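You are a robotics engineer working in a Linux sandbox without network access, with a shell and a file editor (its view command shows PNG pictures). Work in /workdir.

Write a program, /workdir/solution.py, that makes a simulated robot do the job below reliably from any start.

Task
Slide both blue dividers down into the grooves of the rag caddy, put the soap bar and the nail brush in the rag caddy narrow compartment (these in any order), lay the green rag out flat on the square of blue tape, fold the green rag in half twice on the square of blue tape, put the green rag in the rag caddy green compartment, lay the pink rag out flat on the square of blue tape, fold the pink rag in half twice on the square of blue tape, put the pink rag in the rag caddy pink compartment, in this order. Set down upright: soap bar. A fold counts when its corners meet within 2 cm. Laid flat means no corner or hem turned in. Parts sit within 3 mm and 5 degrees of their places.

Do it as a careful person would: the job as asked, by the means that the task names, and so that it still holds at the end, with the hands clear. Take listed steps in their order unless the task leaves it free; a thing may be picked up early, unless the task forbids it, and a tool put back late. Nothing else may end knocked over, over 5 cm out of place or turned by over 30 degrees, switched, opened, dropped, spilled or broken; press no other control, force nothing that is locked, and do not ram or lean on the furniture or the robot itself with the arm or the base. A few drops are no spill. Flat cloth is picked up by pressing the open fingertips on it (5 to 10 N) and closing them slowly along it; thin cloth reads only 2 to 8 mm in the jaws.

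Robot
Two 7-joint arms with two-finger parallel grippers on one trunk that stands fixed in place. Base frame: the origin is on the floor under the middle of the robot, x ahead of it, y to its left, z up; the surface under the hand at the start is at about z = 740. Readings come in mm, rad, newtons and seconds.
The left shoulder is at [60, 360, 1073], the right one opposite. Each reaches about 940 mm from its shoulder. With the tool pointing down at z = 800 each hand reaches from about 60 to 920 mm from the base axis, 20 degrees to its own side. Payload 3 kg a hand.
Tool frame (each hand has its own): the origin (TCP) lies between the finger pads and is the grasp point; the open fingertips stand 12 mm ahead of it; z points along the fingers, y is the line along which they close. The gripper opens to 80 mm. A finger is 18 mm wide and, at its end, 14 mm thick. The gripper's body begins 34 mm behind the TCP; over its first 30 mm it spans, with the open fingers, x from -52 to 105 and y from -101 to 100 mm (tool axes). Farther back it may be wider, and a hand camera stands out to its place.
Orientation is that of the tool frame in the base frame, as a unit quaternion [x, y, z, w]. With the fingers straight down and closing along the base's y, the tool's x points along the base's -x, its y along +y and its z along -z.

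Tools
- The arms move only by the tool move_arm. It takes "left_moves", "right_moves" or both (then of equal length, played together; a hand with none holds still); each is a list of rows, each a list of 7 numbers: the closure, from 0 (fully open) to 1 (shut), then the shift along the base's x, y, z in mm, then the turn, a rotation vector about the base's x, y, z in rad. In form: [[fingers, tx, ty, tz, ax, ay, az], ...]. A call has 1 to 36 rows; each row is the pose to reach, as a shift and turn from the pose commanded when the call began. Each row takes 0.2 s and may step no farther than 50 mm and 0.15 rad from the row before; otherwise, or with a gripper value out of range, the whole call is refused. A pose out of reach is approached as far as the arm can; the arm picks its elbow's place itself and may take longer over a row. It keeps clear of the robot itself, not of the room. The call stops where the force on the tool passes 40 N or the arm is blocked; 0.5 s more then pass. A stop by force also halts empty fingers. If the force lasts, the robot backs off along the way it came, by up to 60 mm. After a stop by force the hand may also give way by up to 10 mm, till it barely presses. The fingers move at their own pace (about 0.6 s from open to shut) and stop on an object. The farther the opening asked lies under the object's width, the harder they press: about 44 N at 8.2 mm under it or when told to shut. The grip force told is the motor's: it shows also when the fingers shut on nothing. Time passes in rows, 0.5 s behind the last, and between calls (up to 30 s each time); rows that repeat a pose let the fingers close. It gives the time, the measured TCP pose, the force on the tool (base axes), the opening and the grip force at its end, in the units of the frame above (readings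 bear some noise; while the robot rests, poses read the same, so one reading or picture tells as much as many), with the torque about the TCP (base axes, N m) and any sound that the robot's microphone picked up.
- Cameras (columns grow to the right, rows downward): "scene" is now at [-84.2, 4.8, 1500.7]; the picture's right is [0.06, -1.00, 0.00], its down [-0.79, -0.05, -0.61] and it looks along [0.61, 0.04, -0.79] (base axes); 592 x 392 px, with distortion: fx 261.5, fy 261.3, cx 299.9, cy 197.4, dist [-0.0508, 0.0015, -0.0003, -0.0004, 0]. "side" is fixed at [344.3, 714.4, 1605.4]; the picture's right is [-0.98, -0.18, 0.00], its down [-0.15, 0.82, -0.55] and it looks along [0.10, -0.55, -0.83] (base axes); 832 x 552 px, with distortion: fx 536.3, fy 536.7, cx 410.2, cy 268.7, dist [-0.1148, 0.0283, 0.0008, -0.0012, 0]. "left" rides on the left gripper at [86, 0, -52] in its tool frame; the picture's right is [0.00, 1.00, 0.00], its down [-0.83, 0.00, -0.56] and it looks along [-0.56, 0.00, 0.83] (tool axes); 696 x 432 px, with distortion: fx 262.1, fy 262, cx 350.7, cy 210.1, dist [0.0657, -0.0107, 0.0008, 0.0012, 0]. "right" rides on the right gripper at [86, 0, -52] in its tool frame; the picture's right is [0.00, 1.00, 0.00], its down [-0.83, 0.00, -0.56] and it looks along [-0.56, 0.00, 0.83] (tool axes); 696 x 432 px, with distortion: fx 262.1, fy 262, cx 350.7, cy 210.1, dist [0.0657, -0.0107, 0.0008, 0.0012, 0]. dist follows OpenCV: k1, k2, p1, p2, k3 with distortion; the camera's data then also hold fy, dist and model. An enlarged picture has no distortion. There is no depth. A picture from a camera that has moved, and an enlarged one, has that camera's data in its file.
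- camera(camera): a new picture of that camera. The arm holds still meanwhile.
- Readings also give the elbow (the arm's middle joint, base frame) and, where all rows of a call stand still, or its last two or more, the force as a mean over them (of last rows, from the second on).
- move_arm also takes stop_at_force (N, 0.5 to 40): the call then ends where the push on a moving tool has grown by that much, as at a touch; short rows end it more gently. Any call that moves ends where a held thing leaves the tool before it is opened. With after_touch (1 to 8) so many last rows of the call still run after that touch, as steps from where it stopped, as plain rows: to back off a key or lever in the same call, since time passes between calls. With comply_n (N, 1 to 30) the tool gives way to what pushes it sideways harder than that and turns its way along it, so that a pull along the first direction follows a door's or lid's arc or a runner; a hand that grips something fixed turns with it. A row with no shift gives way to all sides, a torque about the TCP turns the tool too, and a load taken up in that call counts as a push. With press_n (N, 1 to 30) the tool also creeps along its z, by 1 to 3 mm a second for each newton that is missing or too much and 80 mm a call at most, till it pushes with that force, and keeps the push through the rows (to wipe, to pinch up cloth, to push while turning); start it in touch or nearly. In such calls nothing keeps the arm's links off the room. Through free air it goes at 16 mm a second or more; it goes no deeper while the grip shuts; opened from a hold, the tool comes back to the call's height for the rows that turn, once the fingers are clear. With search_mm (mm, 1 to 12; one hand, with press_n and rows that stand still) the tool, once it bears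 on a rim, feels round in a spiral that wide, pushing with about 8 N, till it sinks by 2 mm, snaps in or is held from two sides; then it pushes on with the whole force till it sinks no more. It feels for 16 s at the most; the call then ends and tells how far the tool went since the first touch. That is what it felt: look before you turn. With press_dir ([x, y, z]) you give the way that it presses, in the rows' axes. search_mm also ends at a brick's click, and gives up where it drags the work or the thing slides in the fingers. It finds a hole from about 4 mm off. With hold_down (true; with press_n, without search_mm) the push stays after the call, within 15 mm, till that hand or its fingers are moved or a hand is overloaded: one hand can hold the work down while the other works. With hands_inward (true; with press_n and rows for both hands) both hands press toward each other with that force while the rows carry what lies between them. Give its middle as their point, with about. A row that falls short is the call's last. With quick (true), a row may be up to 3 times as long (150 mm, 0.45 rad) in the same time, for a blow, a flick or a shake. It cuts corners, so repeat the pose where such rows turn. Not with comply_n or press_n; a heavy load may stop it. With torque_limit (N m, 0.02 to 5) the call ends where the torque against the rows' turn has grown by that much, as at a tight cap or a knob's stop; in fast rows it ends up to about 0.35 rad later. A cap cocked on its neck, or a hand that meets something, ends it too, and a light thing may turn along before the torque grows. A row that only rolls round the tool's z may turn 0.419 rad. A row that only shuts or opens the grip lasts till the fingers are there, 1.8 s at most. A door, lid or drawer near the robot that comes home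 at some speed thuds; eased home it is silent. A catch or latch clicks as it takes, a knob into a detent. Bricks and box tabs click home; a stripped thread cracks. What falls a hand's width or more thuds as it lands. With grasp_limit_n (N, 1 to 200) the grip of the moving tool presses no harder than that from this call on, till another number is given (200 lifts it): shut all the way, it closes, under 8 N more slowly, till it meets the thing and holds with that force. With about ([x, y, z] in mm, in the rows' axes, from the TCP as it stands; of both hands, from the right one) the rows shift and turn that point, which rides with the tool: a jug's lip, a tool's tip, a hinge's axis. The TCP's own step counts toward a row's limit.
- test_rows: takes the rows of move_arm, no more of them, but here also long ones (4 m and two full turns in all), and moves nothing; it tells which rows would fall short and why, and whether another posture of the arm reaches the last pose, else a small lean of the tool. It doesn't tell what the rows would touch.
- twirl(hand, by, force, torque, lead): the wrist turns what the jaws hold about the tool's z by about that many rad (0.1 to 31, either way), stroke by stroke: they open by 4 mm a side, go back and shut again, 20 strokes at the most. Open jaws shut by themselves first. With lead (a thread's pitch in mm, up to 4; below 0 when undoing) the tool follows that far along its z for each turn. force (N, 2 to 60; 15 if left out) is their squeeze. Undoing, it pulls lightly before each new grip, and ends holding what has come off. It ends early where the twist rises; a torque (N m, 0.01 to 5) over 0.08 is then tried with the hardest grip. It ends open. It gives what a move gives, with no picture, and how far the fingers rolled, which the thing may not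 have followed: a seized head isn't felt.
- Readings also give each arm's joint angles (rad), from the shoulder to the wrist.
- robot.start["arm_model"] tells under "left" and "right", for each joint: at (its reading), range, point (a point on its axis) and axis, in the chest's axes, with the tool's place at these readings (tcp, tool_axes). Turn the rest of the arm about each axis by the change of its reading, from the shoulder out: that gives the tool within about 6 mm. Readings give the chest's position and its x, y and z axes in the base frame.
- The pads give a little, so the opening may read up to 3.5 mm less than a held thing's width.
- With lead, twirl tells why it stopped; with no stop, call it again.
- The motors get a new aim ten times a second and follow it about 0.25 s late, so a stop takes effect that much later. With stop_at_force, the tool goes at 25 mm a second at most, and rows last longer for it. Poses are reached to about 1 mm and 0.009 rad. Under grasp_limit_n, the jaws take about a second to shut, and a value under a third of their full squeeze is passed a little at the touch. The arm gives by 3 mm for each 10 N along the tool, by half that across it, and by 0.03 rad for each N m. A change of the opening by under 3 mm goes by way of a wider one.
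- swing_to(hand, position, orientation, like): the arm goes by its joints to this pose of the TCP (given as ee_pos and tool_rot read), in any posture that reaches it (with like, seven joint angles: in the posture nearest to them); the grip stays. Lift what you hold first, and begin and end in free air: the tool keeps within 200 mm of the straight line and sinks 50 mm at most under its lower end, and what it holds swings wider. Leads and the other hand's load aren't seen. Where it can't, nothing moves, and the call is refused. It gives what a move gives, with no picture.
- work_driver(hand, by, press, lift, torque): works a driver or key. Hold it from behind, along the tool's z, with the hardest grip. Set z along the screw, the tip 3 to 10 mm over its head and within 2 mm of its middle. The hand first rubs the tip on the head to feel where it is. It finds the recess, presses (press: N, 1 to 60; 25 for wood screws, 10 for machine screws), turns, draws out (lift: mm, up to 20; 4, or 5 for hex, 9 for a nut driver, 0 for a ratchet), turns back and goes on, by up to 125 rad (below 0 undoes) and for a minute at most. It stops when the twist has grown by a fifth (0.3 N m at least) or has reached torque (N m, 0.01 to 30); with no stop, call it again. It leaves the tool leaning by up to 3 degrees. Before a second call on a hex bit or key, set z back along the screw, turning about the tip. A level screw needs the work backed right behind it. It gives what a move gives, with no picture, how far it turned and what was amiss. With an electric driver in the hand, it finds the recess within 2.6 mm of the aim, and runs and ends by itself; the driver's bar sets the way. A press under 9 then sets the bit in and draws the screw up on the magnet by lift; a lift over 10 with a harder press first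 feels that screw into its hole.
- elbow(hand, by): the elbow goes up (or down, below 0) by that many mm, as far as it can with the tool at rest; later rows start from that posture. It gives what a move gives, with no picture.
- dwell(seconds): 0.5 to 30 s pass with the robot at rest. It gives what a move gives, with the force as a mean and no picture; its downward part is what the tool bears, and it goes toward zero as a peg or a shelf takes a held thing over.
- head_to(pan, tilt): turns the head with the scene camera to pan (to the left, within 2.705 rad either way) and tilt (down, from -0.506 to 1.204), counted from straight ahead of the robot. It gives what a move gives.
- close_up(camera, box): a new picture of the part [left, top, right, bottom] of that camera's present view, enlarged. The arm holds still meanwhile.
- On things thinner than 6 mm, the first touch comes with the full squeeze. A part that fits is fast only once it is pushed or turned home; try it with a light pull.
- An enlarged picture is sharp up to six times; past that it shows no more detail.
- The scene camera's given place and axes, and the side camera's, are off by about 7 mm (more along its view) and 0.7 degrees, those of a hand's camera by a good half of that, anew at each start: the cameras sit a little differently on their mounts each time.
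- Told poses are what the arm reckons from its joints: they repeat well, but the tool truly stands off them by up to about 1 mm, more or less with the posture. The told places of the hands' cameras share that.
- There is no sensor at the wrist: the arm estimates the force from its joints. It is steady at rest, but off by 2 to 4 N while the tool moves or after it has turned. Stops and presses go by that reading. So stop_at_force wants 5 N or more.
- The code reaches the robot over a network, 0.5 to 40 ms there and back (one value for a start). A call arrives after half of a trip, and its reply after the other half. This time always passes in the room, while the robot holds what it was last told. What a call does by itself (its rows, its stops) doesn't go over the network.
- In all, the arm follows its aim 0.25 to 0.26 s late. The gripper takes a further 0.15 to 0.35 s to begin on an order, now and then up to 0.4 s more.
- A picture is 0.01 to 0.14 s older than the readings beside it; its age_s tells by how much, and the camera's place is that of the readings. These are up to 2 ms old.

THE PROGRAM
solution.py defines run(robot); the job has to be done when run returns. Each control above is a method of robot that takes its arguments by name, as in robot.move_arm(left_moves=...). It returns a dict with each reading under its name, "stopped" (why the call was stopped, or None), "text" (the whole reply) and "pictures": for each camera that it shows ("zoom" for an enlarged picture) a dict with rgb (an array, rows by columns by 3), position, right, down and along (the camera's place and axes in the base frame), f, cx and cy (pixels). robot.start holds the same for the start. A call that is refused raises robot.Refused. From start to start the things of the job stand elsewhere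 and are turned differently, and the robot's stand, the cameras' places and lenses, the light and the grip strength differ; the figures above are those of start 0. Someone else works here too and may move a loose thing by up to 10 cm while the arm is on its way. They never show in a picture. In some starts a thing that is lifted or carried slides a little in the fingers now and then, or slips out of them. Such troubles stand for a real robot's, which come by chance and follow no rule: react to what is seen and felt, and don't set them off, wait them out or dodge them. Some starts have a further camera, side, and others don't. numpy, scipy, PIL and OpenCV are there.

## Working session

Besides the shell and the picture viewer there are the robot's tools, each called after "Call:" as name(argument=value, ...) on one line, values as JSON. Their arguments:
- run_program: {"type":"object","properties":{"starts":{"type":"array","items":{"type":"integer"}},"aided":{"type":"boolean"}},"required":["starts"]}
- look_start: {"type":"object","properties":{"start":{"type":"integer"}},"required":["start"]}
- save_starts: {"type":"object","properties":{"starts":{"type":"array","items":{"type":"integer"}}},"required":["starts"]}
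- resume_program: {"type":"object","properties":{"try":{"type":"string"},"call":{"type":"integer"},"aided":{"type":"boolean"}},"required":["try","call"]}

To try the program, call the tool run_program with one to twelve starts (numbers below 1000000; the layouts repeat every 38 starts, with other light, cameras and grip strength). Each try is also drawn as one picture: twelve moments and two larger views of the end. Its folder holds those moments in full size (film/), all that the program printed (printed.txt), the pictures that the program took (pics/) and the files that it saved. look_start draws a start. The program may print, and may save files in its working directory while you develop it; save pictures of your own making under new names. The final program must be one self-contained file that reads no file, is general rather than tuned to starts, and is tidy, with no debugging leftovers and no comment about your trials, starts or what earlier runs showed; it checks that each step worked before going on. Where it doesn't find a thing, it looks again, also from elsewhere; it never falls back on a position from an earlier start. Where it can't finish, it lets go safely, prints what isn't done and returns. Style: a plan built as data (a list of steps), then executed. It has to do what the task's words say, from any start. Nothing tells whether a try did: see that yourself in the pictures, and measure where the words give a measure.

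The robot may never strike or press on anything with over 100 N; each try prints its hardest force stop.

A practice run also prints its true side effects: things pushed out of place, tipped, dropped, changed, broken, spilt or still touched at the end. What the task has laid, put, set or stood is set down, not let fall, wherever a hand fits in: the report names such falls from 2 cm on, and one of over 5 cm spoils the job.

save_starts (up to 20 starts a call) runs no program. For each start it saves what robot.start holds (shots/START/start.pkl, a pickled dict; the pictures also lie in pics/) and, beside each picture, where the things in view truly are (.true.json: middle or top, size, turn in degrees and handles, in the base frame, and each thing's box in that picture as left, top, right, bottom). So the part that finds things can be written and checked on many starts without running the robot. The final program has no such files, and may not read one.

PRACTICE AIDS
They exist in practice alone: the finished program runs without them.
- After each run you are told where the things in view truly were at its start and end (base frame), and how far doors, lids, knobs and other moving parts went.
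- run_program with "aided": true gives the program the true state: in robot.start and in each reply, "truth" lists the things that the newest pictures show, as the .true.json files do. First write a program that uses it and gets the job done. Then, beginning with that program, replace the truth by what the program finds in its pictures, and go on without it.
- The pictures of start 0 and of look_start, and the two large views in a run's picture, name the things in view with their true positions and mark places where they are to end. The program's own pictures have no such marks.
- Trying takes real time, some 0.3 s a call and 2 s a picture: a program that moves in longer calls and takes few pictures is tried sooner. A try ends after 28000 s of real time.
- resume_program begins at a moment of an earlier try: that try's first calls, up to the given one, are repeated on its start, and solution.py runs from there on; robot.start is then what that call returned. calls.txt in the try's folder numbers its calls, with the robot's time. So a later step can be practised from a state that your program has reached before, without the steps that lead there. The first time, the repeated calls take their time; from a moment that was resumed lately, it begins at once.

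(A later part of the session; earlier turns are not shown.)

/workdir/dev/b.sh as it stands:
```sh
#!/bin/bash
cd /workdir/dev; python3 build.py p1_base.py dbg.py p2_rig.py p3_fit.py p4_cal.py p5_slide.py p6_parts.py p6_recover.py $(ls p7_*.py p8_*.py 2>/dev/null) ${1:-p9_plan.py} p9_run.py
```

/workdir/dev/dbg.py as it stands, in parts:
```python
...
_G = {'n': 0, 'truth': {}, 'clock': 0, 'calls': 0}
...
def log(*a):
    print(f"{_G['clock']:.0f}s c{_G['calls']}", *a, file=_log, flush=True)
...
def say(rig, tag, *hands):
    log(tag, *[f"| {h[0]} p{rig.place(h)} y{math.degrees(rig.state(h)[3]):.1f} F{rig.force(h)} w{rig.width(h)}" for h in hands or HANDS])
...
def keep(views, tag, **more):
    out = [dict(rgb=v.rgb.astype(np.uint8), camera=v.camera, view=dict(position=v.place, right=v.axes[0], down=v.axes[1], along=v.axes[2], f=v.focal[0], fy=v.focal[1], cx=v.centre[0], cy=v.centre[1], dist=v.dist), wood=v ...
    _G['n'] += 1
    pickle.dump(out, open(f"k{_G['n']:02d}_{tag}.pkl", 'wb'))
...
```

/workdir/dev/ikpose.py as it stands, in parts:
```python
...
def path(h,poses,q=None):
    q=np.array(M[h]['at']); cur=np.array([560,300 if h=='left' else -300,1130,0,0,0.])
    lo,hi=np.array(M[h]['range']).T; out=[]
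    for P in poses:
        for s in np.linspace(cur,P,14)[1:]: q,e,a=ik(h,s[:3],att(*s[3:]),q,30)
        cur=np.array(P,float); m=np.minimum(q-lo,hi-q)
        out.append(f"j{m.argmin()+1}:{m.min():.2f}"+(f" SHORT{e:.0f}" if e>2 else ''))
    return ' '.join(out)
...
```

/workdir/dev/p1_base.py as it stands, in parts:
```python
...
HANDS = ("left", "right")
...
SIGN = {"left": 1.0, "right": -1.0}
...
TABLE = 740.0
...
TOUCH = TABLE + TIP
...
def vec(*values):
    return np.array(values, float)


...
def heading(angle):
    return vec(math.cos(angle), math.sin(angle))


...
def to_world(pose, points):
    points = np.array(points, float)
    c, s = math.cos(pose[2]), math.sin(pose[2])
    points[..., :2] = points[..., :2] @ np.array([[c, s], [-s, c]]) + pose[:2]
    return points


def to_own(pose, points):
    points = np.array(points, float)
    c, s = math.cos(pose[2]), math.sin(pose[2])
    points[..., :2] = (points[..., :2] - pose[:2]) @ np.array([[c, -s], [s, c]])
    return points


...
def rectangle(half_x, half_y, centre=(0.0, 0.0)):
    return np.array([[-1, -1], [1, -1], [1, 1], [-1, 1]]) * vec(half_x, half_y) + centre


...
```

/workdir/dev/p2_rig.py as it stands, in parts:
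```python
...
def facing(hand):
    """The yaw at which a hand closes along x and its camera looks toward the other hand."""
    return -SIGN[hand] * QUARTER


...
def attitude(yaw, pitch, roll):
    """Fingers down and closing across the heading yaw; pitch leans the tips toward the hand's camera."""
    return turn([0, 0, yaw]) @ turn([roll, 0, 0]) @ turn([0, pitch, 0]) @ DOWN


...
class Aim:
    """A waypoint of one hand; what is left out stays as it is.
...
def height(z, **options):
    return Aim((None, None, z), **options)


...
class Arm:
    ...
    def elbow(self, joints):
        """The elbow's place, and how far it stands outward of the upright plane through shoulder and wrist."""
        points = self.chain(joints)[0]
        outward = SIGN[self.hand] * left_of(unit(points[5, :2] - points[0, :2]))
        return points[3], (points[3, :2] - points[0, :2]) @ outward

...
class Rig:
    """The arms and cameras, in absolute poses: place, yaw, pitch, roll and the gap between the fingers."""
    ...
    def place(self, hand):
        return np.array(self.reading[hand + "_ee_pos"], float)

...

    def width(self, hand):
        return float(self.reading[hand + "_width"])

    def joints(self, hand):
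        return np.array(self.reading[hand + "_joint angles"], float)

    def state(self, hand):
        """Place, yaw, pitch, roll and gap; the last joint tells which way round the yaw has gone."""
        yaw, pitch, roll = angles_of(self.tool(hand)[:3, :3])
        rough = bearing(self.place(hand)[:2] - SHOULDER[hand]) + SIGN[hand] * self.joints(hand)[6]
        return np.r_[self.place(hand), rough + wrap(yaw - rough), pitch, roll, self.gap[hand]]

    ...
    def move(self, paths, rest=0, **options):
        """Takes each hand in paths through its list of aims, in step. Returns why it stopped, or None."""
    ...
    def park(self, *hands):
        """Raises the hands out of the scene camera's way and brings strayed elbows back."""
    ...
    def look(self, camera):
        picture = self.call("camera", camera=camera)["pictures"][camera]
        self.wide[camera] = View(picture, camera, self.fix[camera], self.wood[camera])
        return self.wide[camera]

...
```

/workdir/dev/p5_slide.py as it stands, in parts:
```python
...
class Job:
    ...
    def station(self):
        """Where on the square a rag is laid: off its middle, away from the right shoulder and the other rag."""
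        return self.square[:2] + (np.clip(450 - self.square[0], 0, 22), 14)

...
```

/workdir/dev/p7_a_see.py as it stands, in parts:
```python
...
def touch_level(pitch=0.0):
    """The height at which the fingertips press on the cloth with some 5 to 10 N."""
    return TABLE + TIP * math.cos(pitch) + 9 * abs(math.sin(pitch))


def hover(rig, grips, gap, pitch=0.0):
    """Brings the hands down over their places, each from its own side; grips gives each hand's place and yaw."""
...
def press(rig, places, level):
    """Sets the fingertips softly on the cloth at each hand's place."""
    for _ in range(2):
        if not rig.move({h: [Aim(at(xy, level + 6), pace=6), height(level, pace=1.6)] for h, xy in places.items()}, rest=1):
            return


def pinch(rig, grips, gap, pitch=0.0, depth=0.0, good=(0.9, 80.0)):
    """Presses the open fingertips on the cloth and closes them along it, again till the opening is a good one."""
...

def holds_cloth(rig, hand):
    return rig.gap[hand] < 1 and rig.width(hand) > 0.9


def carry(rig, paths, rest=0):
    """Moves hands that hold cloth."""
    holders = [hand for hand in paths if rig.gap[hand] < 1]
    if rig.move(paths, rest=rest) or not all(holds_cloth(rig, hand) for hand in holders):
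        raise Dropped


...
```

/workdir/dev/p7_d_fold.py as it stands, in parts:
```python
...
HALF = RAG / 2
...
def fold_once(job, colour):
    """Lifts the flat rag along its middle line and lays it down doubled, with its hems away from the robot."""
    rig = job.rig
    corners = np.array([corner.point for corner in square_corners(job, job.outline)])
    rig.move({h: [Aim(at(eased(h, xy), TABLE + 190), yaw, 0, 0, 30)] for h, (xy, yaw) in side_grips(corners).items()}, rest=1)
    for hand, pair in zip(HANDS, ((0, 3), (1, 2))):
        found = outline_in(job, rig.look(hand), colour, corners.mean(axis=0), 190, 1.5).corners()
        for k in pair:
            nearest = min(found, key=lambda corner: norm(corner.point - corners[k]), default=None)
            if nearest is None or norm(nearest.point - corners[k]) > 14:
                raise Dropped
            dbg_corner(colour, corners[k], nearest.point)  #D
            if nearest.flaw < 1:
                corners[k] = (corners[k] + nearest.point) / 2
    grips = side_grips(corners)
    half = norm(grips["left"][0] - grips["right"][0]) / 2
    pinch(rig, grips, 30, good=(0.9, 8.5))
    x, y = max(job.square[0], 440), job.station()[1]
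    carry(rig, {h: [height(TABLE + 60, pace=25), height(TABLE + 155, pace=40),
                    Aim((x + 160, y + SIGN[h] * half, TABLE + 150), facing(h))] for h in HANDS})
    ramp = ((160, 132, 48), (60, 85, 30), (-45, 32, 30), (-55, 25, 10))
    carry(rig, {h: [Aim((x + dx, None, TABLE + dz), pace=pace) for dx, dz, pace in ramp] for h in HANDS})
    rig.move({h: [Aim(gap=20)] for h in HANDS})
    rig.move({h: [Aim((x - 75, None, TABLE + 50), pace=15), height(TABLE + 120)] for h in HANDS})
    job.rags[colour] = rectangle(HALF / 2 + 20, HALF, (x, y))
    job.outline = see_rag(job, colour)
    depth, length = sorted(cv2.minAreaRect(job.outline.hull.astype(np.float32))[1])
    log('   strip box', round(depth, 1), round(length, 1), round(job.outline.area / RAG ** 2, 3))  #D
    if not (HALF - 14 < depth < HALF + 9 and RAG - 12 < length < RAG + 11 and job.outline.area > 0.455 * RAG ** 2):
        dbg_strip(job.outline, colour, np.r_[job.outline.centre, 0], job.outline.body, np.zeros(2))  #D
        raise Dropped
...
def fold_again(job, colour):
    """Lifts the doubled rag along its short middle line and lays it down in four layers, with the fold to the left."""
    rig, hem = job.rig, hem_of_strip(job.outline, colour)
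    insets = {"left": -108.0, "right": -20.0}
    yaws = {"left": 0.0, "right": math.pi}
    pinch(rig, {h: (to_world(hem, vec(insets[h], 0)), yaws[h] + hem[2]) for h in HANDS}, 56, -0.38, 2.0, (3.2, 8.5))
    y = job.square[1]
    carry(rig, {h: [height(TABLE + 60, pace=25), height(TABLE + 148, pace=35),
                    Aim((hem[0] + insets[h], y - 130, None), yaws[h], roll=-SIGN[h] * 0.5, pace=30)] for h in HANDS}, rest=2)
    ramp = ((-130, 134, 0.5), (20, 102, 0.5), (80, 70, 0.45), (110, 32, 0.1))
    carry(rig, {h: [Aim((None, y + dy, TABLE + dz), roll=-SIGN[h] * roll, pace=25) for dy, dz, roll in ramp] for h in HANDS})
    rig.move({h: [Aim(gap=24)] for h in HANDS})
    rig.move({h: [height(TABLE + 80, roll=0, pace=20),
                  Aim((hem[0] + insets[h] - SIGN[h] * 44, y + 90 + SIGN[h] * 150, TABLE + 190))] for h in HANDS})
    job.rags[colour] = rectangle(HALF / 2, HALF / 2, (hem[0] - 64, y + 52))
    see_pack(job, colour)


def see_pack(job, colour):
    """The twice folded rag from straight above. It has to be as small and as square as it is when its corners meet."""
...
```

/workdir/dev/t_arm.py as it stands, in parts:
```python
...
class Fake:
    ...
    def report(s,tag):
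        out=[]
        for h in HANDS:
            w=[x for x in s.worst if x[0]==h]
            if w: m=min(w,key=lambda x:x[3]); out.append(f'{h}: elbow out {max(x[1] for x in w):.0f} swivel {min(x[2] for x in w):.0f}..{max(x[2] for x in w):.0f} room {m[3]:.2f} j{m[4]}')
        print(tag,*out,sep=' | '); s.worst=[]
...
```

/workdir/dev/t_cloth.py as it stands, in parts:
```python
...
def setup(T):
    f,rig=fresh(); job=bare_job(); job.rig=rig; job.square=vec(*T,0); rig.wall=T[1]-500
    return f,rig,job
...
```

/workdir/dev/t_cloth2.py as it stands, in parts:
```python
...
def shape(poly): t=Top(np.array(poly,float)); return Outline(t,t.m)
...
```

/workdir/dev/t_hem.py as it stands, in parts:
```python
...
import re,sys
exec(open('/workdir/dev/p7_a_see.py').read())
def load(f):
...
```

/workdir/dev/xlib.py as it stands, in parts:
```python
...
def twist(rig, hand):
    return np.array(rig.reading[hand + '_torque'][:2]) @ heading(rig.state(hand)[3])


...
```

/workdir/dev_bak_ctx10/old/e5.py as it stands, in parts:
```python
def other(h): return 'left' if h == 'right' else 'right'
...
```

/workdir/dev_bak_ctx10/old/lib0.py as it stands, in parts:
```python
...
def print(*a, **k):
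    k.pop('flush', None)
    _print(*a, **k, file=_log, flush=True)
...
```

View /tmp/m.png

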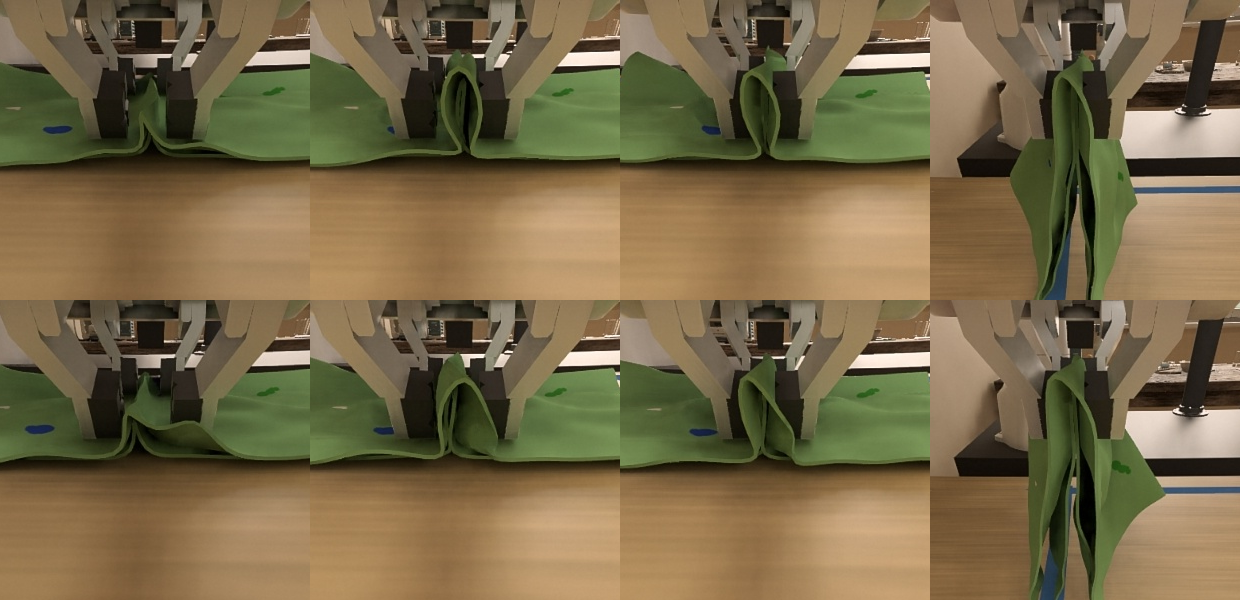

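```bash
cd /workdir/runs
grep -h "FOLD1" 043_start*/log.txt | cut -d' ' -f4- | sed 's/, /,/g'; grep -h "strip slant" 043_start*/log.txt | cut -d' ' -f6- | head -30; cat ../dev/t_cloth2.py; cat ../dev/mkres.py
```

```text
miss [-7. -2.  0.] [7. 1. 0.] corners [[-4,-132,1],[-11,-134,1],[-8,135,2],[-1,136,2]] top 757.0
miss [ 7. 17.  6.] [-21.  17.   2.] corners [[51,-143,2],[58,-126,8],[69,124,4],[48,141,6]] top 754.0
miss [8. 2. 3.] [6. 1. 5.] corners [[-10,-134,1],[-2,-132,4],[-9,135,1],[-3,136,6]] top 761.0
miss [18.   6.1  5. ] [5. 3. 6.] corners [[-22,-137,1],[-4,-131,6],[-8,131,2],[-3,134,8]] top 766.0
miss [6. 2. 0.] [ 6. -1.  1.] corners [[-11,-134,1],[-5,-132,1],[-10,135,2],[-4,134,3]] top 753.0
miss [10.1  4.8  0. ] [-1.9  7.   1. ] corners [[-12,-135,1],[-2,-130,1],[-3,131,1],[-5,138,2]] top 756.0
miss [6.9 5.1 1. ] [7.  1.1 1. ] corners [[-10,-133,1],[-3,-128,2],[-12,135,1],[-5,136,2]] top 756.0
miss [5. 5. 8.] [4. 2. 1.] corners [[-10,-136,1],[-5,-131,9],[-11,132,1],[-7,134,2]] top 753.0
miss [6. 2. 2.] [ 2. -3.  0.] corners [[-12,-134,1],[-6,-132,3],[-10,135,1],[-8,132,1]] top 757.0
miss [ 5. -1.  1.] [10.  -2.9  1. ] corners [[-7,-133,1],[-2,-134,2],[-14,134,1],[-4,131,2]] top 754.0
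miss [ 6. -3.  4.] [-9.  3.  0.] corners [[-12,-133,1],[-6,-136,5],[-3,131,1],[-12,134,1]] top 755.0
miss [ 6. -5.  2.] [-11.    5.1   3. ] corners [[-8,-131,1],[-2,-136,3],[-3,131,1],[-14,137,4]] top 756.0
miss [6. 2. 0.] [7.  0.9 2. ] corners [[-9,-136,1],[-3,-134,1],[-9,132,1],[-2,133,3]] top 754.0
miss [ 4. -1.  1.] [-9.  1.  0.] corners [[-7,-134,1],[-3,-135,2],[-3,132,1],[-12,133,1]] top 754.0
miss [7. 2. 0.] [4. 0. 6.] corners [[-9,-134,1],[-2,-132,1],[-10,134,2],[-6,134,8]] top 754.0
miss [6. 1. 0.] [5. 1. 5.] corners [[-10,-133,1],[-4,-132,1],[-9,133,1],[-4,134,6]] top 754.0
miss [-21. -16.   8.] [  8. -15.   1.] corners [[66,-123,1],[45,-139,9],[49,143,1],[57,128,2]] top 758.0
strip slant 0.002 x [-127.4    0.1] y 264.0 area 0.486
strip slant 0.0 x [378.6 510.6] y 0.0 area 0.499
strip slant -0.005 x [-126.    -0.2] y 264.2 area 0.482
strip slant -0.005 x [-128.5    0.2] y 265.0 area 0.488
strip slant 0.003 x [-128.6   -0.1] y 263.0 area 0.49
strip slant 0.017 x [-128.1   -0.3] y 265.8 area 0.49
strip slant -0.011 x [-130.2    0.5] y 263.0 area 0.496
strip slant -0.004 x [-128.7   -0.2] y 263.0 area 0.489
strip slant 0.007 x [-127.9    0.3] y 262.2 area 0.483
strip slant -0.008 x [-129.1    0.1] y 263.1 area 0.493
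strip slant 0.001 x [-128.3   -0.2] y 264.0 area 0.491
strip slant 0.008 x [-128.6   -0.1] y 264.3 area 0.49
strip slant 0.008 x [-127.7   -0.3] y 264.0 area 0.488
strip slant 0.0 x [-129.2   -0.2] y 264.0 area 0.493
strip slant -0.005 x [-127.8   -0.2] y 264.0 area 0.488
strip slant -0.005 x [-127.7   -0.2] y 263.5 area 0.489
strip slant 0.0 x [480.6 611.6] y 0.0 area 0.495
exec(open('t_cloth.py').read().split('for T in')[0])
Rig.look=lambda s,c:None
class Top:
    step=1.0
    def __init__(s,poly):
        s.low=poly.min(0)-20; n=(np.ptp(poly,axis=0)+40).astype(int); s.grid=s.low+lattice(np.arange(n[0]),np.arange(n[1])).reshape(*n,2)
        m=np.zeros(n,np.uint8); cv2.fillPoly(m,[np.rint(poly-s.low)[:,::-1].astype(np.int32)],1); s.m=m>0
    def world(s,c): return s.low+c
def shape(poly): t=Top(np.array(poly,float)); return Outline(t,t.m)
for T in ((390,-140),(540,-40),(540,-140),(390,-40)):
    f,rig,job=setup(T); x,y=job.station()
    for tag,poly,held in (('square',rectangle(133,133,(x,y)),0),('square held',rectangle(133,133,(x,y)),-1),('far',rectangle(133,133,(585,max(y,-70))),1),('tri',[(690,y+190),(502,y+10),(690,y-175)],1)):
        o=shape(poly); seen=set()
        for _ in range(12):
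            c=choose_hem(job,o,held)
            if c is None: print(T,tag,'NONE'); break
            key=(c[2],round(c[1]['left'][1],1))
            if key in seen: continue
            seen.add(key); f,rig,job2=setup(T)
            try: relay(job2,*c)
            except Dropped: print('DROPPED')
            f.report(f"{T} {tag} {key} {[g[0].round().tolist() for g in c[1].values()]}")
    f,rig,job=setup(T); o=shape(rectangle(133,133,(x,y))); cs=square_corners(job,o); smooth(rig,cs); f.report('   smooth %.2f'%unevenness(o,cs))
    rig.park(); c=vec(max(T[0],440),T[1]+52); look_down(rig,'left',c,0.0,235); f.report('   look down'); rig.travel('left',c+(0,60),TABLE+35,0,0,-0.06,46); f.report('   to grip')
for xy in ((400,300),(780,300),(450,650),(700,650),(600,200),(380,420)):
    out=[]
    for a in np.arange(0,3.1,0.4):
        f,rig,job=setup((450,-80)); yaw=easy_yaw('left',vec(*xy),a); look_down(rig,'left',vec(*xy),yaw,260)
        cam=carried(rig.tool('left'),vec(86,0,-52)); w=min(k[3] for k in f.worst); out.append(f'{w:.2f}/{norm(cam[:2]-xy):.0f}')
    print(xy,*out)
import sys,pickle,re
states={}
for a in sys.argv[1:]:
    run,st,call=a.split(':')[:3]; d=f'/workdir/runs/{run}_start{st}'
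    S=pickle.load(open(d+'/states.pkl','rb')); ks=[k for k in S if k<=int(call)]; s=S[max(ks)] if ks and 'local' not in S else S[max(S)]
    t=[float(l.split()[1]) for l in open(d+'/calls.txt') if l.split()[0]==call][0]
    states[t]=(a,s)
print('_STATES =',repr(states).replace('np.float64','float'))
print('''
def run(robot):
    dbg_truth(robot.start)
    job = Job(robot); rig = job.rig
    tag, st = _STATES[min(_STATES, key=lambda t: abs(t - robot.start['clock']))]
    rig.fix = {k: np.array(v) for k, v in st['fix'].items()}; rig.wood = {k: np.array(v) for k, v in st['wood'].items()}
    job.square = np.array(st['square'])
    rig.gap = {h: (0.0 if rig.reading[h + '_grip_force'] > 5 else rig.width(h)) for h in HANDS}
    for t, (p, h) in zip((job.caddy, job.board), st['things']):
        t.pose, t.home = (None if v is None else np.array(v) for v in (p, h))
    rig.look('scene'); dbg_state(job); _G['states']['local'] = 1 if 0 else None; del _G['states']['local']
    try: exp(job, tag)
    except Exception:
        import traceback; log(traceback.format_exc()); print('CRASH')
    log('done')
''')
```

```bash
cd /workdir/runs; python3 - <<'E'
import glob,cv2,numpy as np
rows=[]
for r in ('095','097','098'):
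    f=sorted(glob.glob(f'/workdir/runs/{r}_start*/d*_shot.jpg'))[-1]
    rows.append(cv2.imread(f)[::-1,::-1][130:370,:420])
cv2.imwrite('/tmp/m.png',np.hstack(rows))
E
grep -h -E "FOLD2|STOWED|pack pinched" 043_start*/log.txt | cut -d' ' -f3- | sed 's/, /,/g' | cut -c1-130 | head -50
```

```text
FOLD2 green spread 24.6 [[3,31,1],[-8,28,1],[-12,19,3],[-15,15,6]] top 760.0 open 0.28
FOLD2 green spread 29.6 [[-23,2,1],[1,17,1],[-23,0,4],[-17,7,6]] top 766.0 open 0.28
FOLD2 green spread 43.6 [[-1,20,1],[-17,10,2],[-39,-1,5],[-20,13,15]] top 768.0 open 0.27
FOLD2 green spread 27.7 [[-9,15,1],[-1,16,1],[-13,9,3],[-23,0,6]] top 758.0 open 0.28
FOLD2 green spread 27.7 [[-9,15,1],[-1,16,1],[-13,9,3],[-23,0,6]] top 758.0 open 0.28
pack pinched | l p[493.2  96.  755. ] y-0.2 F[ 0.8 -0.8  7.9] w10.9
STOWED green spread 115.4 [[52,53,12],[50,47,19],[99,-26,23],[100,-38,65]] top 808.0 open 0.26
FOLD2 green spread 42.5 [[-17,4,1],[3,30,2],[-27,0,4],[-22,15,5]] top 768.0 open 0.28
FOLD2 green spread 31.8 [[-13,3,1],[2,22,3],[-21,0,3],[-9,15,5]] top 772.0 open 0.26
FOLD2 green spread 18.2 [[-9,8,1],[-3,0,1],[-19,-1,1],[-5,3,12]] top 757.0 open 0.27
FOLD2 green spread 18.2 [[-9,8,1],[-3,0,1],[-19,-1,1],[-5,3,12]] top 757.0 open 0.27
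pack pinched | l p[540.3  56.3 755. ] y0.2 F[-1.7 -2.4  5.7] w2.0
FOLD2 green spread 21.6 [[-7,16,1],[0,8,1],[-17,6,1],[-2,17,12]] top 757.0 open 0.26
pack pinched | l p[543.2  44.2 755. ] y-0.3 F[-1.9 -2.9  6. ] w3.4
STOWED green spread 26.0 [[-23,-63,7],[-21,-82,7],[-21,-63,9],[-7,-81,18]] top 795.0 open 0.25
FOLD2 green spread 24.2 [[-13,17,6],[-18,8,6],[1,21,7],[-18,6,8]] top 761.0 open 0.28
FOLD2 green spread 35.4 [[-12,8,1],[2,29,1],[-15,-2,2],[-3,1,3]] top 779.0 open 0.26
FOLD2 green spread 35.4 [[-12,8,1],[2,29,1],[-15,-2,2],[-3,1,3]] top 779.0 open 0.26
pack pinched | l p[487.8  -1.2 755.4] y-0.5 F[2.9 0.4 4.5] w2.3
FOLD2 green spread 33.7 [[-8,14,1],[3,37,1],[-10,6,3],[1,12,4]] top 778.0 open 0.26
pack pinched | l p[492.6 -10.7 758.8] y-0.5 F[ 0.3 -0.7 11. ] w5.3
STOWED green spread 25.0 [[45,57,7],[31,61,7],[45,63,11],[53,49,11]] top 778.0 open 0.25
FOLD2 green spread 31.8 [[-10,45,1],[-18,19,1],[-23,16,2],[1,35,3]] top 765.0 open 0.28
FOLD2 green spread 38.4 [[2,19,1],[-29,0,1],[-10,21,1],[-30,-2,4]] top 767.0 open 0.27
FOLD2 green spread 21.2 [[-8,25,1],[4,15,1],[-13,19,3],[-15,6,4]] top 771.0 open 0.28
FOLD2 green spread 23.8 [[-7,5,1],[1,9,2],[2,27,2],[1,21,3]] top 761.0 open 0.27
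FOLD2 green spread 23.8 [[-6,6,1],[2,10,2],[3,28,2],[2,22,3]] top 761.0 open 0.27
pack pinched | l p[534.7 107.8 755.1] y0.1 F[-2.2  0.8  7.9] w3.1
STOWED green spread 24.1 [[-48,-57,8],[-49,-65,9],[-35,-73,9],[-33,-76,10]] top 767.0 open 0.26
FOLD2 green spread 30.4 [[-34,-2,1],[-15,17,1],[-37,-4,2],[-24,8,5]] top 768.0 open 0.27
FOLD2 green spread 30.4 [[-34,-2,1],[-15,17,1],[-37,-4,2],[-24,8,5]] top 768.0 open 0.27
pack pinched | l p[482.2 105.6 755.4] y-0.1 F[-2.   2.2  2.3] w2.3
FOLD2 green spread 29.7 [[-31,-1,1],[-13,18,1],[-34,-3,2],[-20,13,7]] top 770.0 open 0.27
FOLD2 green spread 37.8 [[2,30,1],[-10,13,1],[-21,0,2],[-7,25,3]] top 758.0 open 0.28
```

View /tmp/m.png

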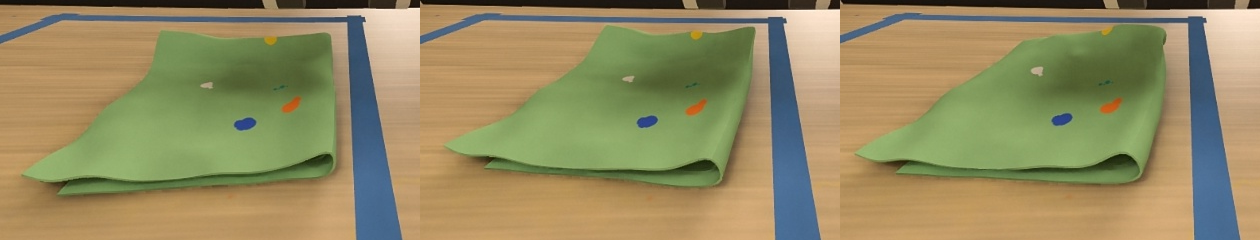

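```bash
cd /workdir/dev; python3 - <<'E'
s=open('p2_rig.py').read()
s=s.replace('''    def width(self, hand):''','''    def twist(self, hand):
        """The torque that tells how much harder one fingertip bears on the table than the other."""
        return np.array(self.reading[hand + "_torque"][:2], float) @ heading(self.state(hand)[3])

    def width(self, hand):''')
open('p2_rig.py','w').write(s)
s=open('p7_a_see.py').read()
s=s.replace('''def holds_cloth(rig, hand):''','''def gather(rig, grips, level, gap):
    """Presses the open fingertips on the cloth, all alike, and closes them along it till the sides of the ridge meet."""
    press(rig, {h: xy for h, (xy, _) in grips.items()}, level)
    rig.move({h: [Aim(roll=rig.state(h)[5] + 0.04 * rig.twist(h))] for h in grips}, rest=1)
    say(rig, 'pressed', *grips)  #D
    rig.move({h: [Aim(gap=gap)] for h in grips})
    say(rig, 'gathered', *grips)  #D


def clamp(rig, hands, rise):
    """Eases the fingertips off the cloth, so that they drag no more of it in, and shuts them on the ridge."""
    rig.move({h: [height(rig.place(h)[2] + rise, pace=3), Aim()] for h in hands})
    rig.move({h: [Aim(gap=0)] for h in hands})
    say(rig, 'clamped', *hands)  #D


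def holds_cloth(rig, hand):''')
open('p7_a_see.py','w').write(s)
s=open('p7_d_fold.py').read()
s=s.replace("yaw, 0, 0, 30)] for h, (xy, yaw) in side_grips","yaw, 0, 0, 40)] for h, (xy, yaw) in side_grips")
old=s[s.index("    pinch(rig, grips, 30, good=(0.9, 8.5))"):s.index("    rig.move({h: [Aim(gap=20)] for h in HANDS})")]
new='''    hover(rig, grips, 40)
    gather(rig, grips, TOUCH - 0.5, 13)
    clamp(rig, HANDS, 2.5)
    x, y = max(job.square[0], 440), job.station()[1]
    carry(rig, {h: [height(TABLE + 60, pace=25), height(TABLE + 155, pace=40),
                    Aim((x + 160, y + SIGN[h] * half, TABLE + 150), facing(h), roll=SIGN[h] * _G.get('r1', 0))] for h in HANDS})
    ramp = ((160, 132, 1, 48), (60, 85, 1, 30), (-45, 32, 0, 30), (-55, 25, 0, 10))
    carry(rig, {h: [Aim((x + dx, None, TABLE + dz), roll=SIGN[h] * roll * _G.get('r1', 0), pace=pace) for dx, dz, roll, pace in ramp] for h in HANDS})
'''
s=s.replace(old,new)
old=s[s.index("    insets = {\"left\": -108.0"):s.index("    see_pack(job, colour)\n\n\ndef see_pack")]
new='''    insets, yaws, level = {"left": -114.0, "right": -24.0}, {"left": 0.0, "right": math.pi}, touch_level(-0.38)
    grips = {h: (to_world(hem, vec(insets[h], 0.75 * (SIGN[h] - 1))), yaws[h] + hem[2]) for h in HANDS}
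    hover(rig, grips, 40, -0.38)
    gather(rig, grips, level - 2.5, 16)
    rig.move({h: [Aim(gap=40)] for h in HANDS})
    rig.move({h: [height(level + 14, pace=8), Aim(gap=66)] for h in HANDS}, rest=2)
    gather(rig, grips, level - 3.5, 17)
    clamp(rig, HANDS, 5.5)
    dbg_tips(rig, 'pinched', colour, hem)  #D
    y = job.square[1] - 30
    carry(rig, {h: [height(TABLE + 60, pace=25), height(TABLE + 142, pace=35),
                    Aim((hem[0] + insets[h], y - 120, None), yaws[h], roll=-SIGN[h] * 0.6, pace=30)] for h in HANDS}, rest=2)
    dbg_tips(rig, 'hung', colour, vec(hem[0], y - 120, 0))  #D
    ramp = ((-115, 122, 0.6), (20, 90, 0.6), (80, 62, 0.5), (125, 34, 0.3))
    carry(rig, {h: [Aim((None, y + dy, TABLE + dz), roll=-SIGN[h] * roll, pace=25) for dy, dz, roll in ramp] for h in HANDS})
    rig.move({h: [Aim(gap=24)] for h in HANDS})
    rig.move({h: [Aim((None, y + 165, TABLE + 55), pace=12), height(TABLE + 90, roll=0, pace=20)] for h in HANDS})
    dbg_tips(rig, 'laid', colour, vec(hem[0], y, 0))  #D
    rig.move({h: [Aim((hem[0] + insets[h] - SIGN[h] * 44, y + 120 + SIGN[h] * 150, TABLE + 190))] for h in HANDS})
    job.rags[colour] = rectangle(HALF / 2, HALF / 2, (hem[0] - 64, y + 90))
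'''
s=s.replace(old,new)
open('p7_d_fold.py','w').write(s)
open('dbg.py','a').write('''def dbg_tips(rig, tag, colour, pose):
    v = rig.look('right'); t = _G['truth'].get(colour + ' rag')
    keep([v], tag, colour=colour)
    if t:
        own = to_own(pose, np.array(t['own_corners'])) - (0, 0, TABLE)
        if tag == 'pinched': _G['order'] = np.lexsort((own[:, 0] * np.sign(-own[:, 1]), own[:, 1] < 0))
        log('  ', tag, own[_G.get('order', range(4))].round().astype(int).tolist())
''')
E
cat t_cloth.py; grep -n "def station" -A6 p*.py; grep -n "^TOUCH\|^TIP\|TOUCH,\|TIP =" p*.py
```

```text
from t_arm import *
import offv, types
for f_ in ('p7_a_see','p7_b_hang','p7_c_flat','p7_d_fold'):
    exec(''.join(l for l in open(f'/workdir/dev/{f_}.py') if not l.rstrip().endswith('#D')), offv.__dict__)
from offv import *
def setup(T):
    f,rig=fresh(); job=bare_job(); job.rig=rig; job.square=vec(*T,0); rig.wall=T[1]-500
    return f,rig,job
class P:
    def __init__(s,rig,holder,colour):
        st=rig.state(holder); s.pose=st[[0,1,3]]; s.across=vec(1,0); s.tip=vec(520,0,HANG_Z-330)
    def tip_miss(s,own): return vec(0,0)
offv.Profile=P
for T in ((390,-140),(540,-40)):
  for holder in HANDS:
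    f,rig,job=setup(T); free=OTHER[holder]; spot=hang_spot(holder)
    xy=vec(400,-330) if holder=='left' else vec(560,-420)
    yaw=easy_yaw(holder,xy,1.0); pinch(rig,{holder:(xy,yaw)},42); f.report(f'{T} {holder} pinch')
    yaw = middle_yaw(holder, spot) + math.copysign(1.3, yaw - middle_yaw(holder, spot)); hand=holder
    carry(rig, {hand: [Aim(at(eased(hand, xy, 295), TABLE + 75), pace=25), Aim(at(eased(hand, xy), TABLE + 240)), Aim(at((eased(hand, xy) + 2 * spot[:2]) / 3, TABLE + 350))]})
    carry(rig, {hand: [Aim(spot, yaw, gentle=True)]}); f.report('  hang')
    for rnd,(length,pitch) in enumerate(((250,-1.85),(320,-1.85),(280,-1.57))):
        free=OTHER[holder]
        rig.go(free,watching(holder,HANG_Z-320),rest=1); rig.go(free,watching(holder,HANG_Z-length+35)); f.report('  watch')
        take_hanging(rig,holder,'green',vec(0,0,HANG_Z-length),[(vec(40,10,HANG_Z-length+17),vec(1,0))],64,pitch); f.report('  take')
        if rnd<2: holder=hand_over(rig,holder); f.report('  over')
    spread_and_lay(job,holder); f.report('  lay'); rig.park(); f.report('  park')
p5_slide.py:75:    def station(self):
p5_slide.py-76-        """Where on the square a rag is laid: off its middle, away from the right shoulder and the other rag."""
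p5_slide.py-77-        return self.square[:2] + (np.clip(450 - self.square[0], 0, 22), 14)
p5_slide.py-78-
p5_slide.py-79-    def work_area(self):
p5_slide.py-80-        """The part of the table that the rags and the hands sweep while a rag is flattened and folded."""
p5_slide.py-81-        low, high = self.square[:2] + (-200, -190), vec(725, self.square[1] + 245)
p1_base.py:20:TIP = 12.0
p1_base.py:21:TOUCH = TABLE + TIP
p6_recover.py:217:    rig.go(hand, height(TOUCH, pace=5), stop_at_force=6)
p6_recover.py:268:    rig.go(hand, height(TOUCH, pace=5), stop_at_force=6)
```

```bash
cd /workdir/dev; cat t_arm.py | head -50; cat > t_fold.py <<'E'
exec(open('t_cloth2.py').read().split('for T in')[0])
import sys
offv._G={'r1':float(sys.argv[1])}
Rig.twist=lambda s,h:0.0
offv.holds_cloth=lambda r,h:True
offv.see_pack=lambda j,c:None
for T in ((390,-140),(540,-40),(540,-140),(390,-40),(460,-90)):
    f,rig,job=setup(T); x,y=job.station()
    job.outline=shape(rectangle(133,133,(x,y))); flat=job.outline
    offv.outline_in=lambda *a:flat
    offv.see_rag=lambda j,c:(j.rig.park(),shape(rectangle(65,132,(max(T[0],440),y))))[1]
    fold_once(job,'green'); f.report(f'{T} F1')
    fold_again(job,'green'); f.report(f'{T} F2')
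E
python3 t_fold.py 0.8
```

```text
from offv import *
st=pickle.load(open('/workdir/shots/0/start.pkl','rb'))
class Fake:
    """Kinematic stand-in for the robot."""
    Refused=ValueError
    def __init__(s):
        s.start=st; s.arms={h:Arm(st,h) for h in HANDS}; s.q={h:np.array(st[h+'_joint angles']) for h in HANDS}; s.w={h:80 for h in HANDS}; s.worst=[]
    def reply(s):
        r=dict(stopped=None,text='')
        for h in HANDS:
            P,A,T=s.arms[h].chain(s.q[h]); r.update({h+'_ee_pos':T[:3,3],h+'_tool_rot':Rotation.from_matrix(T[:3,:3]).as_quat(),h+'_joint angles':s.q[h],h+'_width':max(s.w[h],3),h+'_elbow':P[3],h+'_contact_force':[0,0,0]})
        return r
    def move_arm(s,**k):
        for h in HANDS:
            T=s.arms[h].chain(s.q[h])[2]
            for row in k.get(h+'_moves',[]):
                G_=frame(T[:3,3]+row[1:4],turn(row[4:])@T[:3,:3])
                for _ in range(3): s.q[h]=s.arms[h].follow(s.q[h],G_)
                s.w[h]=80*(1-row[0]); e,sw=s.arms[h].elbow(s.q[h]); lim=s.arms[h].limits
                room=np.minimum(s.q[h]-lim[0],lim[1]-s.q[h]); s.worst.append((h,SIGN[h]*e[1],sw,room.min(),room.argmin()+1))
        return s.reply()
    def elbow(s,hand,by):
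        a=s.arms[hand]; T=a.chain(s.q[hand])[2]
        for _ in range(200):
            P,A,N=a.chain(s.q[hand]); n=np.linalg.svd(np.r_[np.cross(A,N[:3,3]-P).T/1000,A.T])[2][-1]
            q=max((a.follow(s.q[hand]+k*n,T) for k in (-0.03,0.03)),key=lambda q:a.elbow(q)[0][2])
            if a.elbow(q)[0][2]<=P[3,2]: break
            s.q[hand]=q
        print('     elbow',hand,s.q[hand].round(2).tolist()); return s.reply()
    def swing_to(s,hand,position,orientation,like):
        q=np.array(like)
        for _ in range(20): q=s.arms[hand].follow(q,frame(position,Rotation.from_quat(orientation).as_matrix()))
        s.q[hand]=q; return s.reply()
    def dwell(s,seconds): return s.reply()
    def report(s,tag):
        out=[]
        for h in HANDS:
            w=[x for x in s.worst if x[0]==h]
            if w: m=min(w,key=lambda x:x[3]); out.append(f'{h}: elbow out {max(x[1] for x in w):.0f} swivel {min(x[2] for x in w):.0f}..{max(x[2] for x in w):.0f} room {m[3]:.2f} j{m[4]}')
        print(tag,*out,sep=' | '); s.worst=[]
import offv
offv.dbg_reply=lambda *a:None; offv.log=lambda *a:None; offv.say=lambda *a:None
def fresh():
    f=Fake(); f.start=dict(st,**f.reply()); rig=Rig(f); rig.park()
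    for h in HANDS: rig.call('swing_to',hand=h,position=rig.place(h),orientation=[0,1,0,0],like=AT_EASE)
    f.worst=[]; return f,rig
if __name__=='__main__':
    f,rig=fresh(); print(f.q, rig.arms['right'].elbow(f.q['right']))
    for y in (0,110):
      for xy,yaw in (((471,56),0.28),((381,0),0.73),((557,278),0.27),((500,-100),2.5)):Traceback (most recent call last):
  File "/workdir/dev/t_fold.py", line 1, in <module>
    exec(open('t_cloth2.py').read().split('for T in')[0])
    ~~~~^^^^^^^^^^^^^^^^^^^^^^^^^^^^^^^^^^^^^^^^^^^^^^^^^
  File "<string>", line 1
    exec(open('t_cloth.py').read().split('
                                         ^
SyntaxError: unterminated string literal (detected at line 1)
```

```bash
cd /workdir/dev; sed -i "1s/.*/exec(open('t_cloth2.py').read().split('\\\\nfor T in')[0])/" t_fold.py; python3 t_fold.py 0.8
```

```text
     elbow right [0.35, 0.28, -0.0, 2.84, -0.0, 0.02, -1.22]
(390, -140) F1 | left: elbow out 339 swivel -115..82 room 0.45 j4 | right: elbow out 396 swivel -40..61 room 0.08 j4
(390, -140) F2 | left: elbow out 340 swivel -162..29 room -0.45 j3 | right: elbow out 362 swivel -8..33 room 0.71 j7
(540, -40) F1 | left: elbow out 344 swivel -45..61 room 0.51 j4 | right: elbow out 344 swivel -47..53 room 0.44 j4
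     elbow left [-2.33, -0.61, 3.24, 2.06, 0.0, -0.21, 0.99]
(540, -40) F2 | left: elbow out 330 swivel -94..36 room -0.51 j3 | right: elbow out 379 swivel -25..95 room 0.43 j2
     elbow right [0.25, 0.51, -0.0, 2.37, 0.01, 0.27, -1.33]
     elbow right [0.42, 0.55, -0.14, 2.23, 0.41, -0.43, -1.68]
(540, -140) F1 | left: elbow out 343 swivel -41..75 room 0.66 j4 | right: elbow out 418 swivel -113..59 room -0.17 j6
     elbow left [-2.35, -0.7, 3.22, 2.07, -0.08, -0.31, 1.04]
(540, -140) F2 | left: elbow out 331 swivel -100..56 room -0.61 j3 | right: elbow out 374 swivel -14..79 room 0.75 j2
(390, -40) F1 | left: elbow out 340 swivel -131..73 room 0.27 j4 | right: elbow out 351 swivel -144..71 room 0.20 j4
     elbow left [-2.53, -0.18, 3.1, 2.62, -1.47, 0.2, 2.01]
(390, -40) F2 | left: elbow out 424 swivel -136..37 room -0.46 j3 | right: elbow out 345 swivel -20..82 room 0.76 j4
(460, -90) F1 | left: elbow out 341 swivel -99..69 room 0.39 j4 | right: elbow out 347 swivel -116..40 room 0.19 j4
     elbow left [-2.4, -0.25, 3.06, 2.51, -1.24, 0.22, 1.87]
(460, -90) F2 | left: elbow out 388 swivel -112..38 room -0.51 j3 | right: elbow out 352 swivel -18..82 room 0.78 j4
```

```bash
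cd /workdir/dev; python3 - <<'E'
s=open('p7_d_fold.py').read()
s=s.replace(", roll=SIGN[h] * _G.get('r1', 0))] for h in HANDS})",")] for h in HANDS})")
s=s.replace("((160, 132, 1, 48), (60, 85, 1, 30), (-45, 32, 0, 30), (-55, 25, 0, 10))","((160, 132, 48), (60, 85, 30), (-45, 32, 30), (-55, 25, 10))")
s=s.replace(", roll=SIGN[h] * roll * _G.get('r1', 0), pace=pace) for dx, dz, roll, pace in ramp]",", pace=pace) for dx, dz, pace in ramp]")
s=s.replace("    y = job.square[1] - 30\n","    y, rolls = job.square[1] - 30, {\"left\": -_G.get('rl', 0.15), \"right\": _G.get('rr', 0.75)}\n")
s=s.replace("yaws[h], roll=-SIGN[h] * 0.6, pace=30)","yaws[h], roll=rolls[h], pace=30)")
s=s.replace("((-115, 122, 0.6), (20, 90, 0.6), (80, 62, 0.5), (125, 34, 0.3))","((-115, 122, 1.0), (20, 90, 1.0), (80, 62, 0.7), (125, 34, 0.3))")
s=s.replace("roll=-SIGN[h] * roll, pace=25) for dy, dz, roll in ramp]","roll=share * rolls[h], pace=25) for dy, dz, share in ramp]")
open('p7_d_fold.py','w').write(s)
s=open('t_fold.py').read().replace("{'r1':float(sys.argv[1])}","{'rl':float(sys.argv[1]),'rr':float(sys.argv[2])}").replace("f.report(f'{T} F1')","f.worst=[]")
open('t_fold.py','w').write(s)
E
for a in "0.15 0.75" "0.3 0.9" "0 0.6"; do echo $a; python3 t_fold.py $a; done; python3 - <<'E'
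import sys; sys.path.insert(0,'/workdir/dev')
from offv import *
B=np.array([(x,y,z) for x in (-52,105) for y in (-101,100) for z in (-34,-64)])
for r in (0,0.22,0.3,0.52,0.6,0.75,0.9): print(r,(B@attitude(math.pi,-0.38,r).T)[:,2].min().round())
E
```

```text
0.15 0.75
     elbow right [0.35, 0.28, 0.0, 2.84, -0.01, 0.02, -1.21]
(390, -140) F2 | left: elbow out 321 swivel -170..-38 room 0.16 j4 | right: elbow out 362 swivel -9..36 room 0.71 j7
     elbow left [-2.18, -0.58, 3.08, 1.86, -0.48, 0.39, 1.37]
(540, -40) F2 | left: elbow out 398 swivel -98..47 room -0.20 j3 | right: elbow out 383 swivel -27..98 room 0.49 j2
(540, -140) F2 | left: elbow out 330 swivel -101..-30 room 0.21 j3 | right: elbow out 409 swivel -28..107 room 0.71 j2
     elbow left [-2.52, -0.18, 3.09, 2.62, -1.47, 0.2, 2.01]
(390, -40) F2 | left: elbow out 425 swivel -136..38 room -0.22 j3 | right: elbow out 345 swivel -20..83 room 0.76 j4
     elbow left [-2.39, -0.25, 3.05, 2.51, -1.24, 0.22, 1.86]
(460, -90) F2 | left: elbow out 390 swivel -161..19 room -0.18 j3 | right: elbow out 354 swivel -18..84 room 0.78 j4
0.3 0.9
     elbow right [0.35, 0.28, 0.0, 2.84, -0.01, 0.02, -1.21]
(390, -140) F2 | left: elbow out 321 swivel -175..-38 room 0.16 j4 | right: elbow out 362 swivel -11..38 room 0.71 j7
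(540, -40) F2 | left: elbow out 328 swivel -98..-12 room -0.19 j3 | right: elbow out 383 swivel -27..98 room 0.45 j2
     elbow left [-2.11, -0.78, 3.09, 1.56, -0.36, 0.37, 1.36]
(540, -140) F2 | left: elbow out 338 swivel -101..12 room -0.22 j3 | right: elbow out 412 swivel -28..109 room 0.69 j2
     elbow left [-2.53, -0.18, 3.1, 2.62, -1.47, 0.2, 2.01]
(390, -40) F2 | left: elbow out 424 swivel -136..37 room -0.23 j3 | right: elbow out 345 swivel -20..85 room 0.76 j4
(460, -90) F2 | left: elbow out 322 swivel -169..-30 room -0.08 j3 | right: elbow out 357 swivel -18..86 room 0.78 j4
0 0.6
     elbow right [0.35, 0.28, 0.0, 2.84, -0.01, 0.02, -1.21]
(390, -140) F2 | left: elbow out 321 swivel -170..-38 room 0.16 j4 | right: elbow out 362 swivel -7..33 room 0.71 j7
(540, -40) F2 | left: elbow out 328 swivel -104..-32 room 0.18 j4 | right: elbow out 383 swivel -27..98 room 0.51 j2
(540, -140) F2 | left: elbow out 330 swivel -101..-30 room 0.26 j3 | right: elbow out 407 swivel -28..105 room 0.72 j2
     elbow left [-2.53, -0.18, 3.1, 2.62, -1.47, 0.2, 2.01]
(390, -40) F2 | left: elbow out 424 swivel -136..37 room -0.23 j3 | right: elbow out 345 swivel -20..81 room 0.76 j4
     elbow left [-2.4, -0.25, 3.06, 2.51, -1.24, 0.22, 1.87]
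(460, -90) F2 | left: elbow out 389 swivel -161..18 room -0.20 j3 | right: elbow out 352 swivel -18..81 room 0.78 j4
0 -7.0
0.22 -29.0
0.3 -37.0
0.52 -57.0
0.6 -63.0
0.75 -74.0
0.9 -84.0
```

```bash
cd /workdir/dev; cat > /tmp/tf.py <<'E'
import os,sys; os.chdir('/workdir/dev'); sys.path.insert(0,'.')
exec(open('t_fold.py').read().split('\nfor T in')[0])
T=(float(sys.argv[3]),float(sys.argv[4])); f,rig,job=setup(T); x,y=job.station()
job.outline=shape(rectangle(65,132,(max(T[0],440),y)))
print(f.arms['left'].limits.round(2).tolist())
o=Rig.move
def mv(s,paths,**k):
    out=o(s,paths,**k); print(s.state('left').round(2).tolist(), s.joints('left').round(2).tolist(), s.arms['left'].elbow(s.joints('left'))[1].round()); return out
Rig.move=mv
fold_again(job,'green')
E
python3 /tmp/tf.py 0.15 0.75 460 -90; grep -h -E "strays|TEXT" ../runs/088_start2/log.txt ../runs/097_start2/log.txt| cut -c1-200; tail -8 ../runs/097_start2/arms.txt | cut -c1-110
```

```text
[[-2.86, -1.73, -2.86, 0.1, -2.86, -0.58, -3.65], [2.86, 1.73, 2.86, 3.04, 2.86, 3.12, 2.08]]
[411.0, -76.0, 772.48, 0.0, -0.38, -0.0, 40.0] [-1.53, -0.7, 2.54, 2.28, 0.22, 0.1, 0.94] -105.0
[411.0, -76.0, 751.98, 0.0, -0.38, 0.0, 40.0] [-1.57, -0.75, 2.59, 2.25, 0.23, 0.07, 0.95] -105.0
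[411.0, -76.0, 751.98, 0.0, -0.38, 0.0, 40.0] [-1.57, -0.75, 2.59, 2.25, 0.23, 0.07, 0.95] -105.0
[411.0, -76.0, 751.98, 0.0, -0.38, 0.0, 16.0] [-1.57, -0.75, 2.59, 2.25, 0.23, 0.07, 0.95] -105.0
[411.0, -76.0, 751.98, 0.0, -0.38, 0.0, 40.0] [-1.57, -0.75, 2.59, 2.25, 0.23, 0.07, 0.95] -105.0
[411.0, -76.0, 768.48, 0.0, -0.38, 0.0, 66.0] [-1.54, -0.71, 2.55, 2.27, 0.22, 0.1, 0.94] -105.0
[411.0, -76.0, 750.98, 0.0, -0.38, 0.0, 66.0] [-1.57, -0.75, 2.59, 2.25, 0.23, 0.07, 0.95] -105.0
[411.0, -76.0, 750.98, 0.0, -0.38, 0.0, 66.0] [-1.57, -0.75, 2.59, 2.25, 0.23, 0.07, 0.95] -105.0
[411.0, -76.0, 750.98, 0.0, -0.38, 0.0, 17.0] [-1.57, -0.75, 2.59, 2.25, 0.23, 0.07, 0.95] -105.0
[411.0, -76.0, 756.48, 0.0, -0.38, 0.0, 17.0] [-1.56, -0.74, 2.58, 2.26, 0.23, 0.08, 0.94] -105.0
[411.0, -76.0, 756.48, 0.0, -0.38, 0.0, 0.0] [-1.56, -0.74, 2.58, 2.26, 0.23, 0.08, 0.94] -105.0
[411.0, -240.0, 882.0, 0.0, -0.38, -0.15, 0.0] [-1.45, -0.71, 2.49, 1.87, 0.26, 0.41, 1.02] -91.0
[411.0, 5.0, 774.0, 0.0, -0.38, -0.04, 0.0] [-1.67, -0.58, 2.62, 2.5, 0.28, -0.12, 0.79] -87.0
[411.0, 5.0, 774.0, 0.0, -0.38, -0.04, 24.0] [-1.67, -0.58, 2.62, 2.5, 0.28, -0.12, 0.79] -87.0
[411.0, 45.0, 830.0, 0.0, -0.38, 0.0, 24.0] [-1.39, -0.43, 2.3, 2.63, 0.28, -0.0, 0.71] -98.0
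     elbow left [-2.4, -0.25, 3.06, 2.51, -1.24, 0.22, 1.87]
[367.0, 150.0, 930.0, 0.0, -0.38, -0.0, 24.0] [-2.44, 0.34, 2.98, 2.93, -0.86, 0.33, 1.33] 18.0
377s c20    strays left 13 of 14 (array([ 256.7,  195.9, 1275.8]), np.float64(61.058927457945245)) [-2.54, -0.65, 3.43, 2.55, 0.18, -0.67, 0.69] now -58.0
383s c22    strays left 0 of 1 (array([ -35.9,   77.4, 1205.9]), np.float64(-217.1012524175225)) [-1.0, -1.01, 2.12, 2.36, 2.42, 0.61, -0.67] now -217.0
12 move_arm l [390, -135, 756] e[60, 75, 1233] s-121 q[-1.4, -0.84, 2.5, 2.1, 0.44, 0.23, 0.92] r [481, -132, 
13 move_arm l [390, -135, 756] e[60, 75, 1233] s-121 q[-1.4, -0.84, 2.5, 2.11, 0.44, 0.21, 0.91] r [482, -131,
15 move_arm l [390, -135, 757] e[63, 77, 1236] s-119 q[-1.41, -0.84, 2.51, 2.11, 0.45, 0.21, 0.9] r [480, -132
16 move_arm l [390, -135, 758] e[62, 77, 1236] s-119 q[-1.41, -0.83, 2.51, 2.11, 0.45, 0.21, 0.9] r [480, -132
18 move_arm l [390, -283, 880] e[55, 72, 1227] s-105 q[-1.35, -0.89, 2.36, 1.61, 0.33, 0.72, 1.02] r [480, -28
20 move_arm l [390, -29, 773] e[168, 145, 1294] s-48 q[-1.95, -0.58, 2.88, 2.53, 0.06, -0.41, 1.0] r [480, -29
21 move_arm l [390, -29, 774] e[168, 145, 1294] s-48 q[-1.95, -0.58, 2.88, 2.53, 0.06, -0.4, 1.0] r [480, -29,
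22 move_arm l [390, 11, 830] e[83, 172, 1339] s-98 q[-1.35, -0.42, 2.28, 2.6, -0.06, 0.04, 1.06] r [480, 10, 8
```

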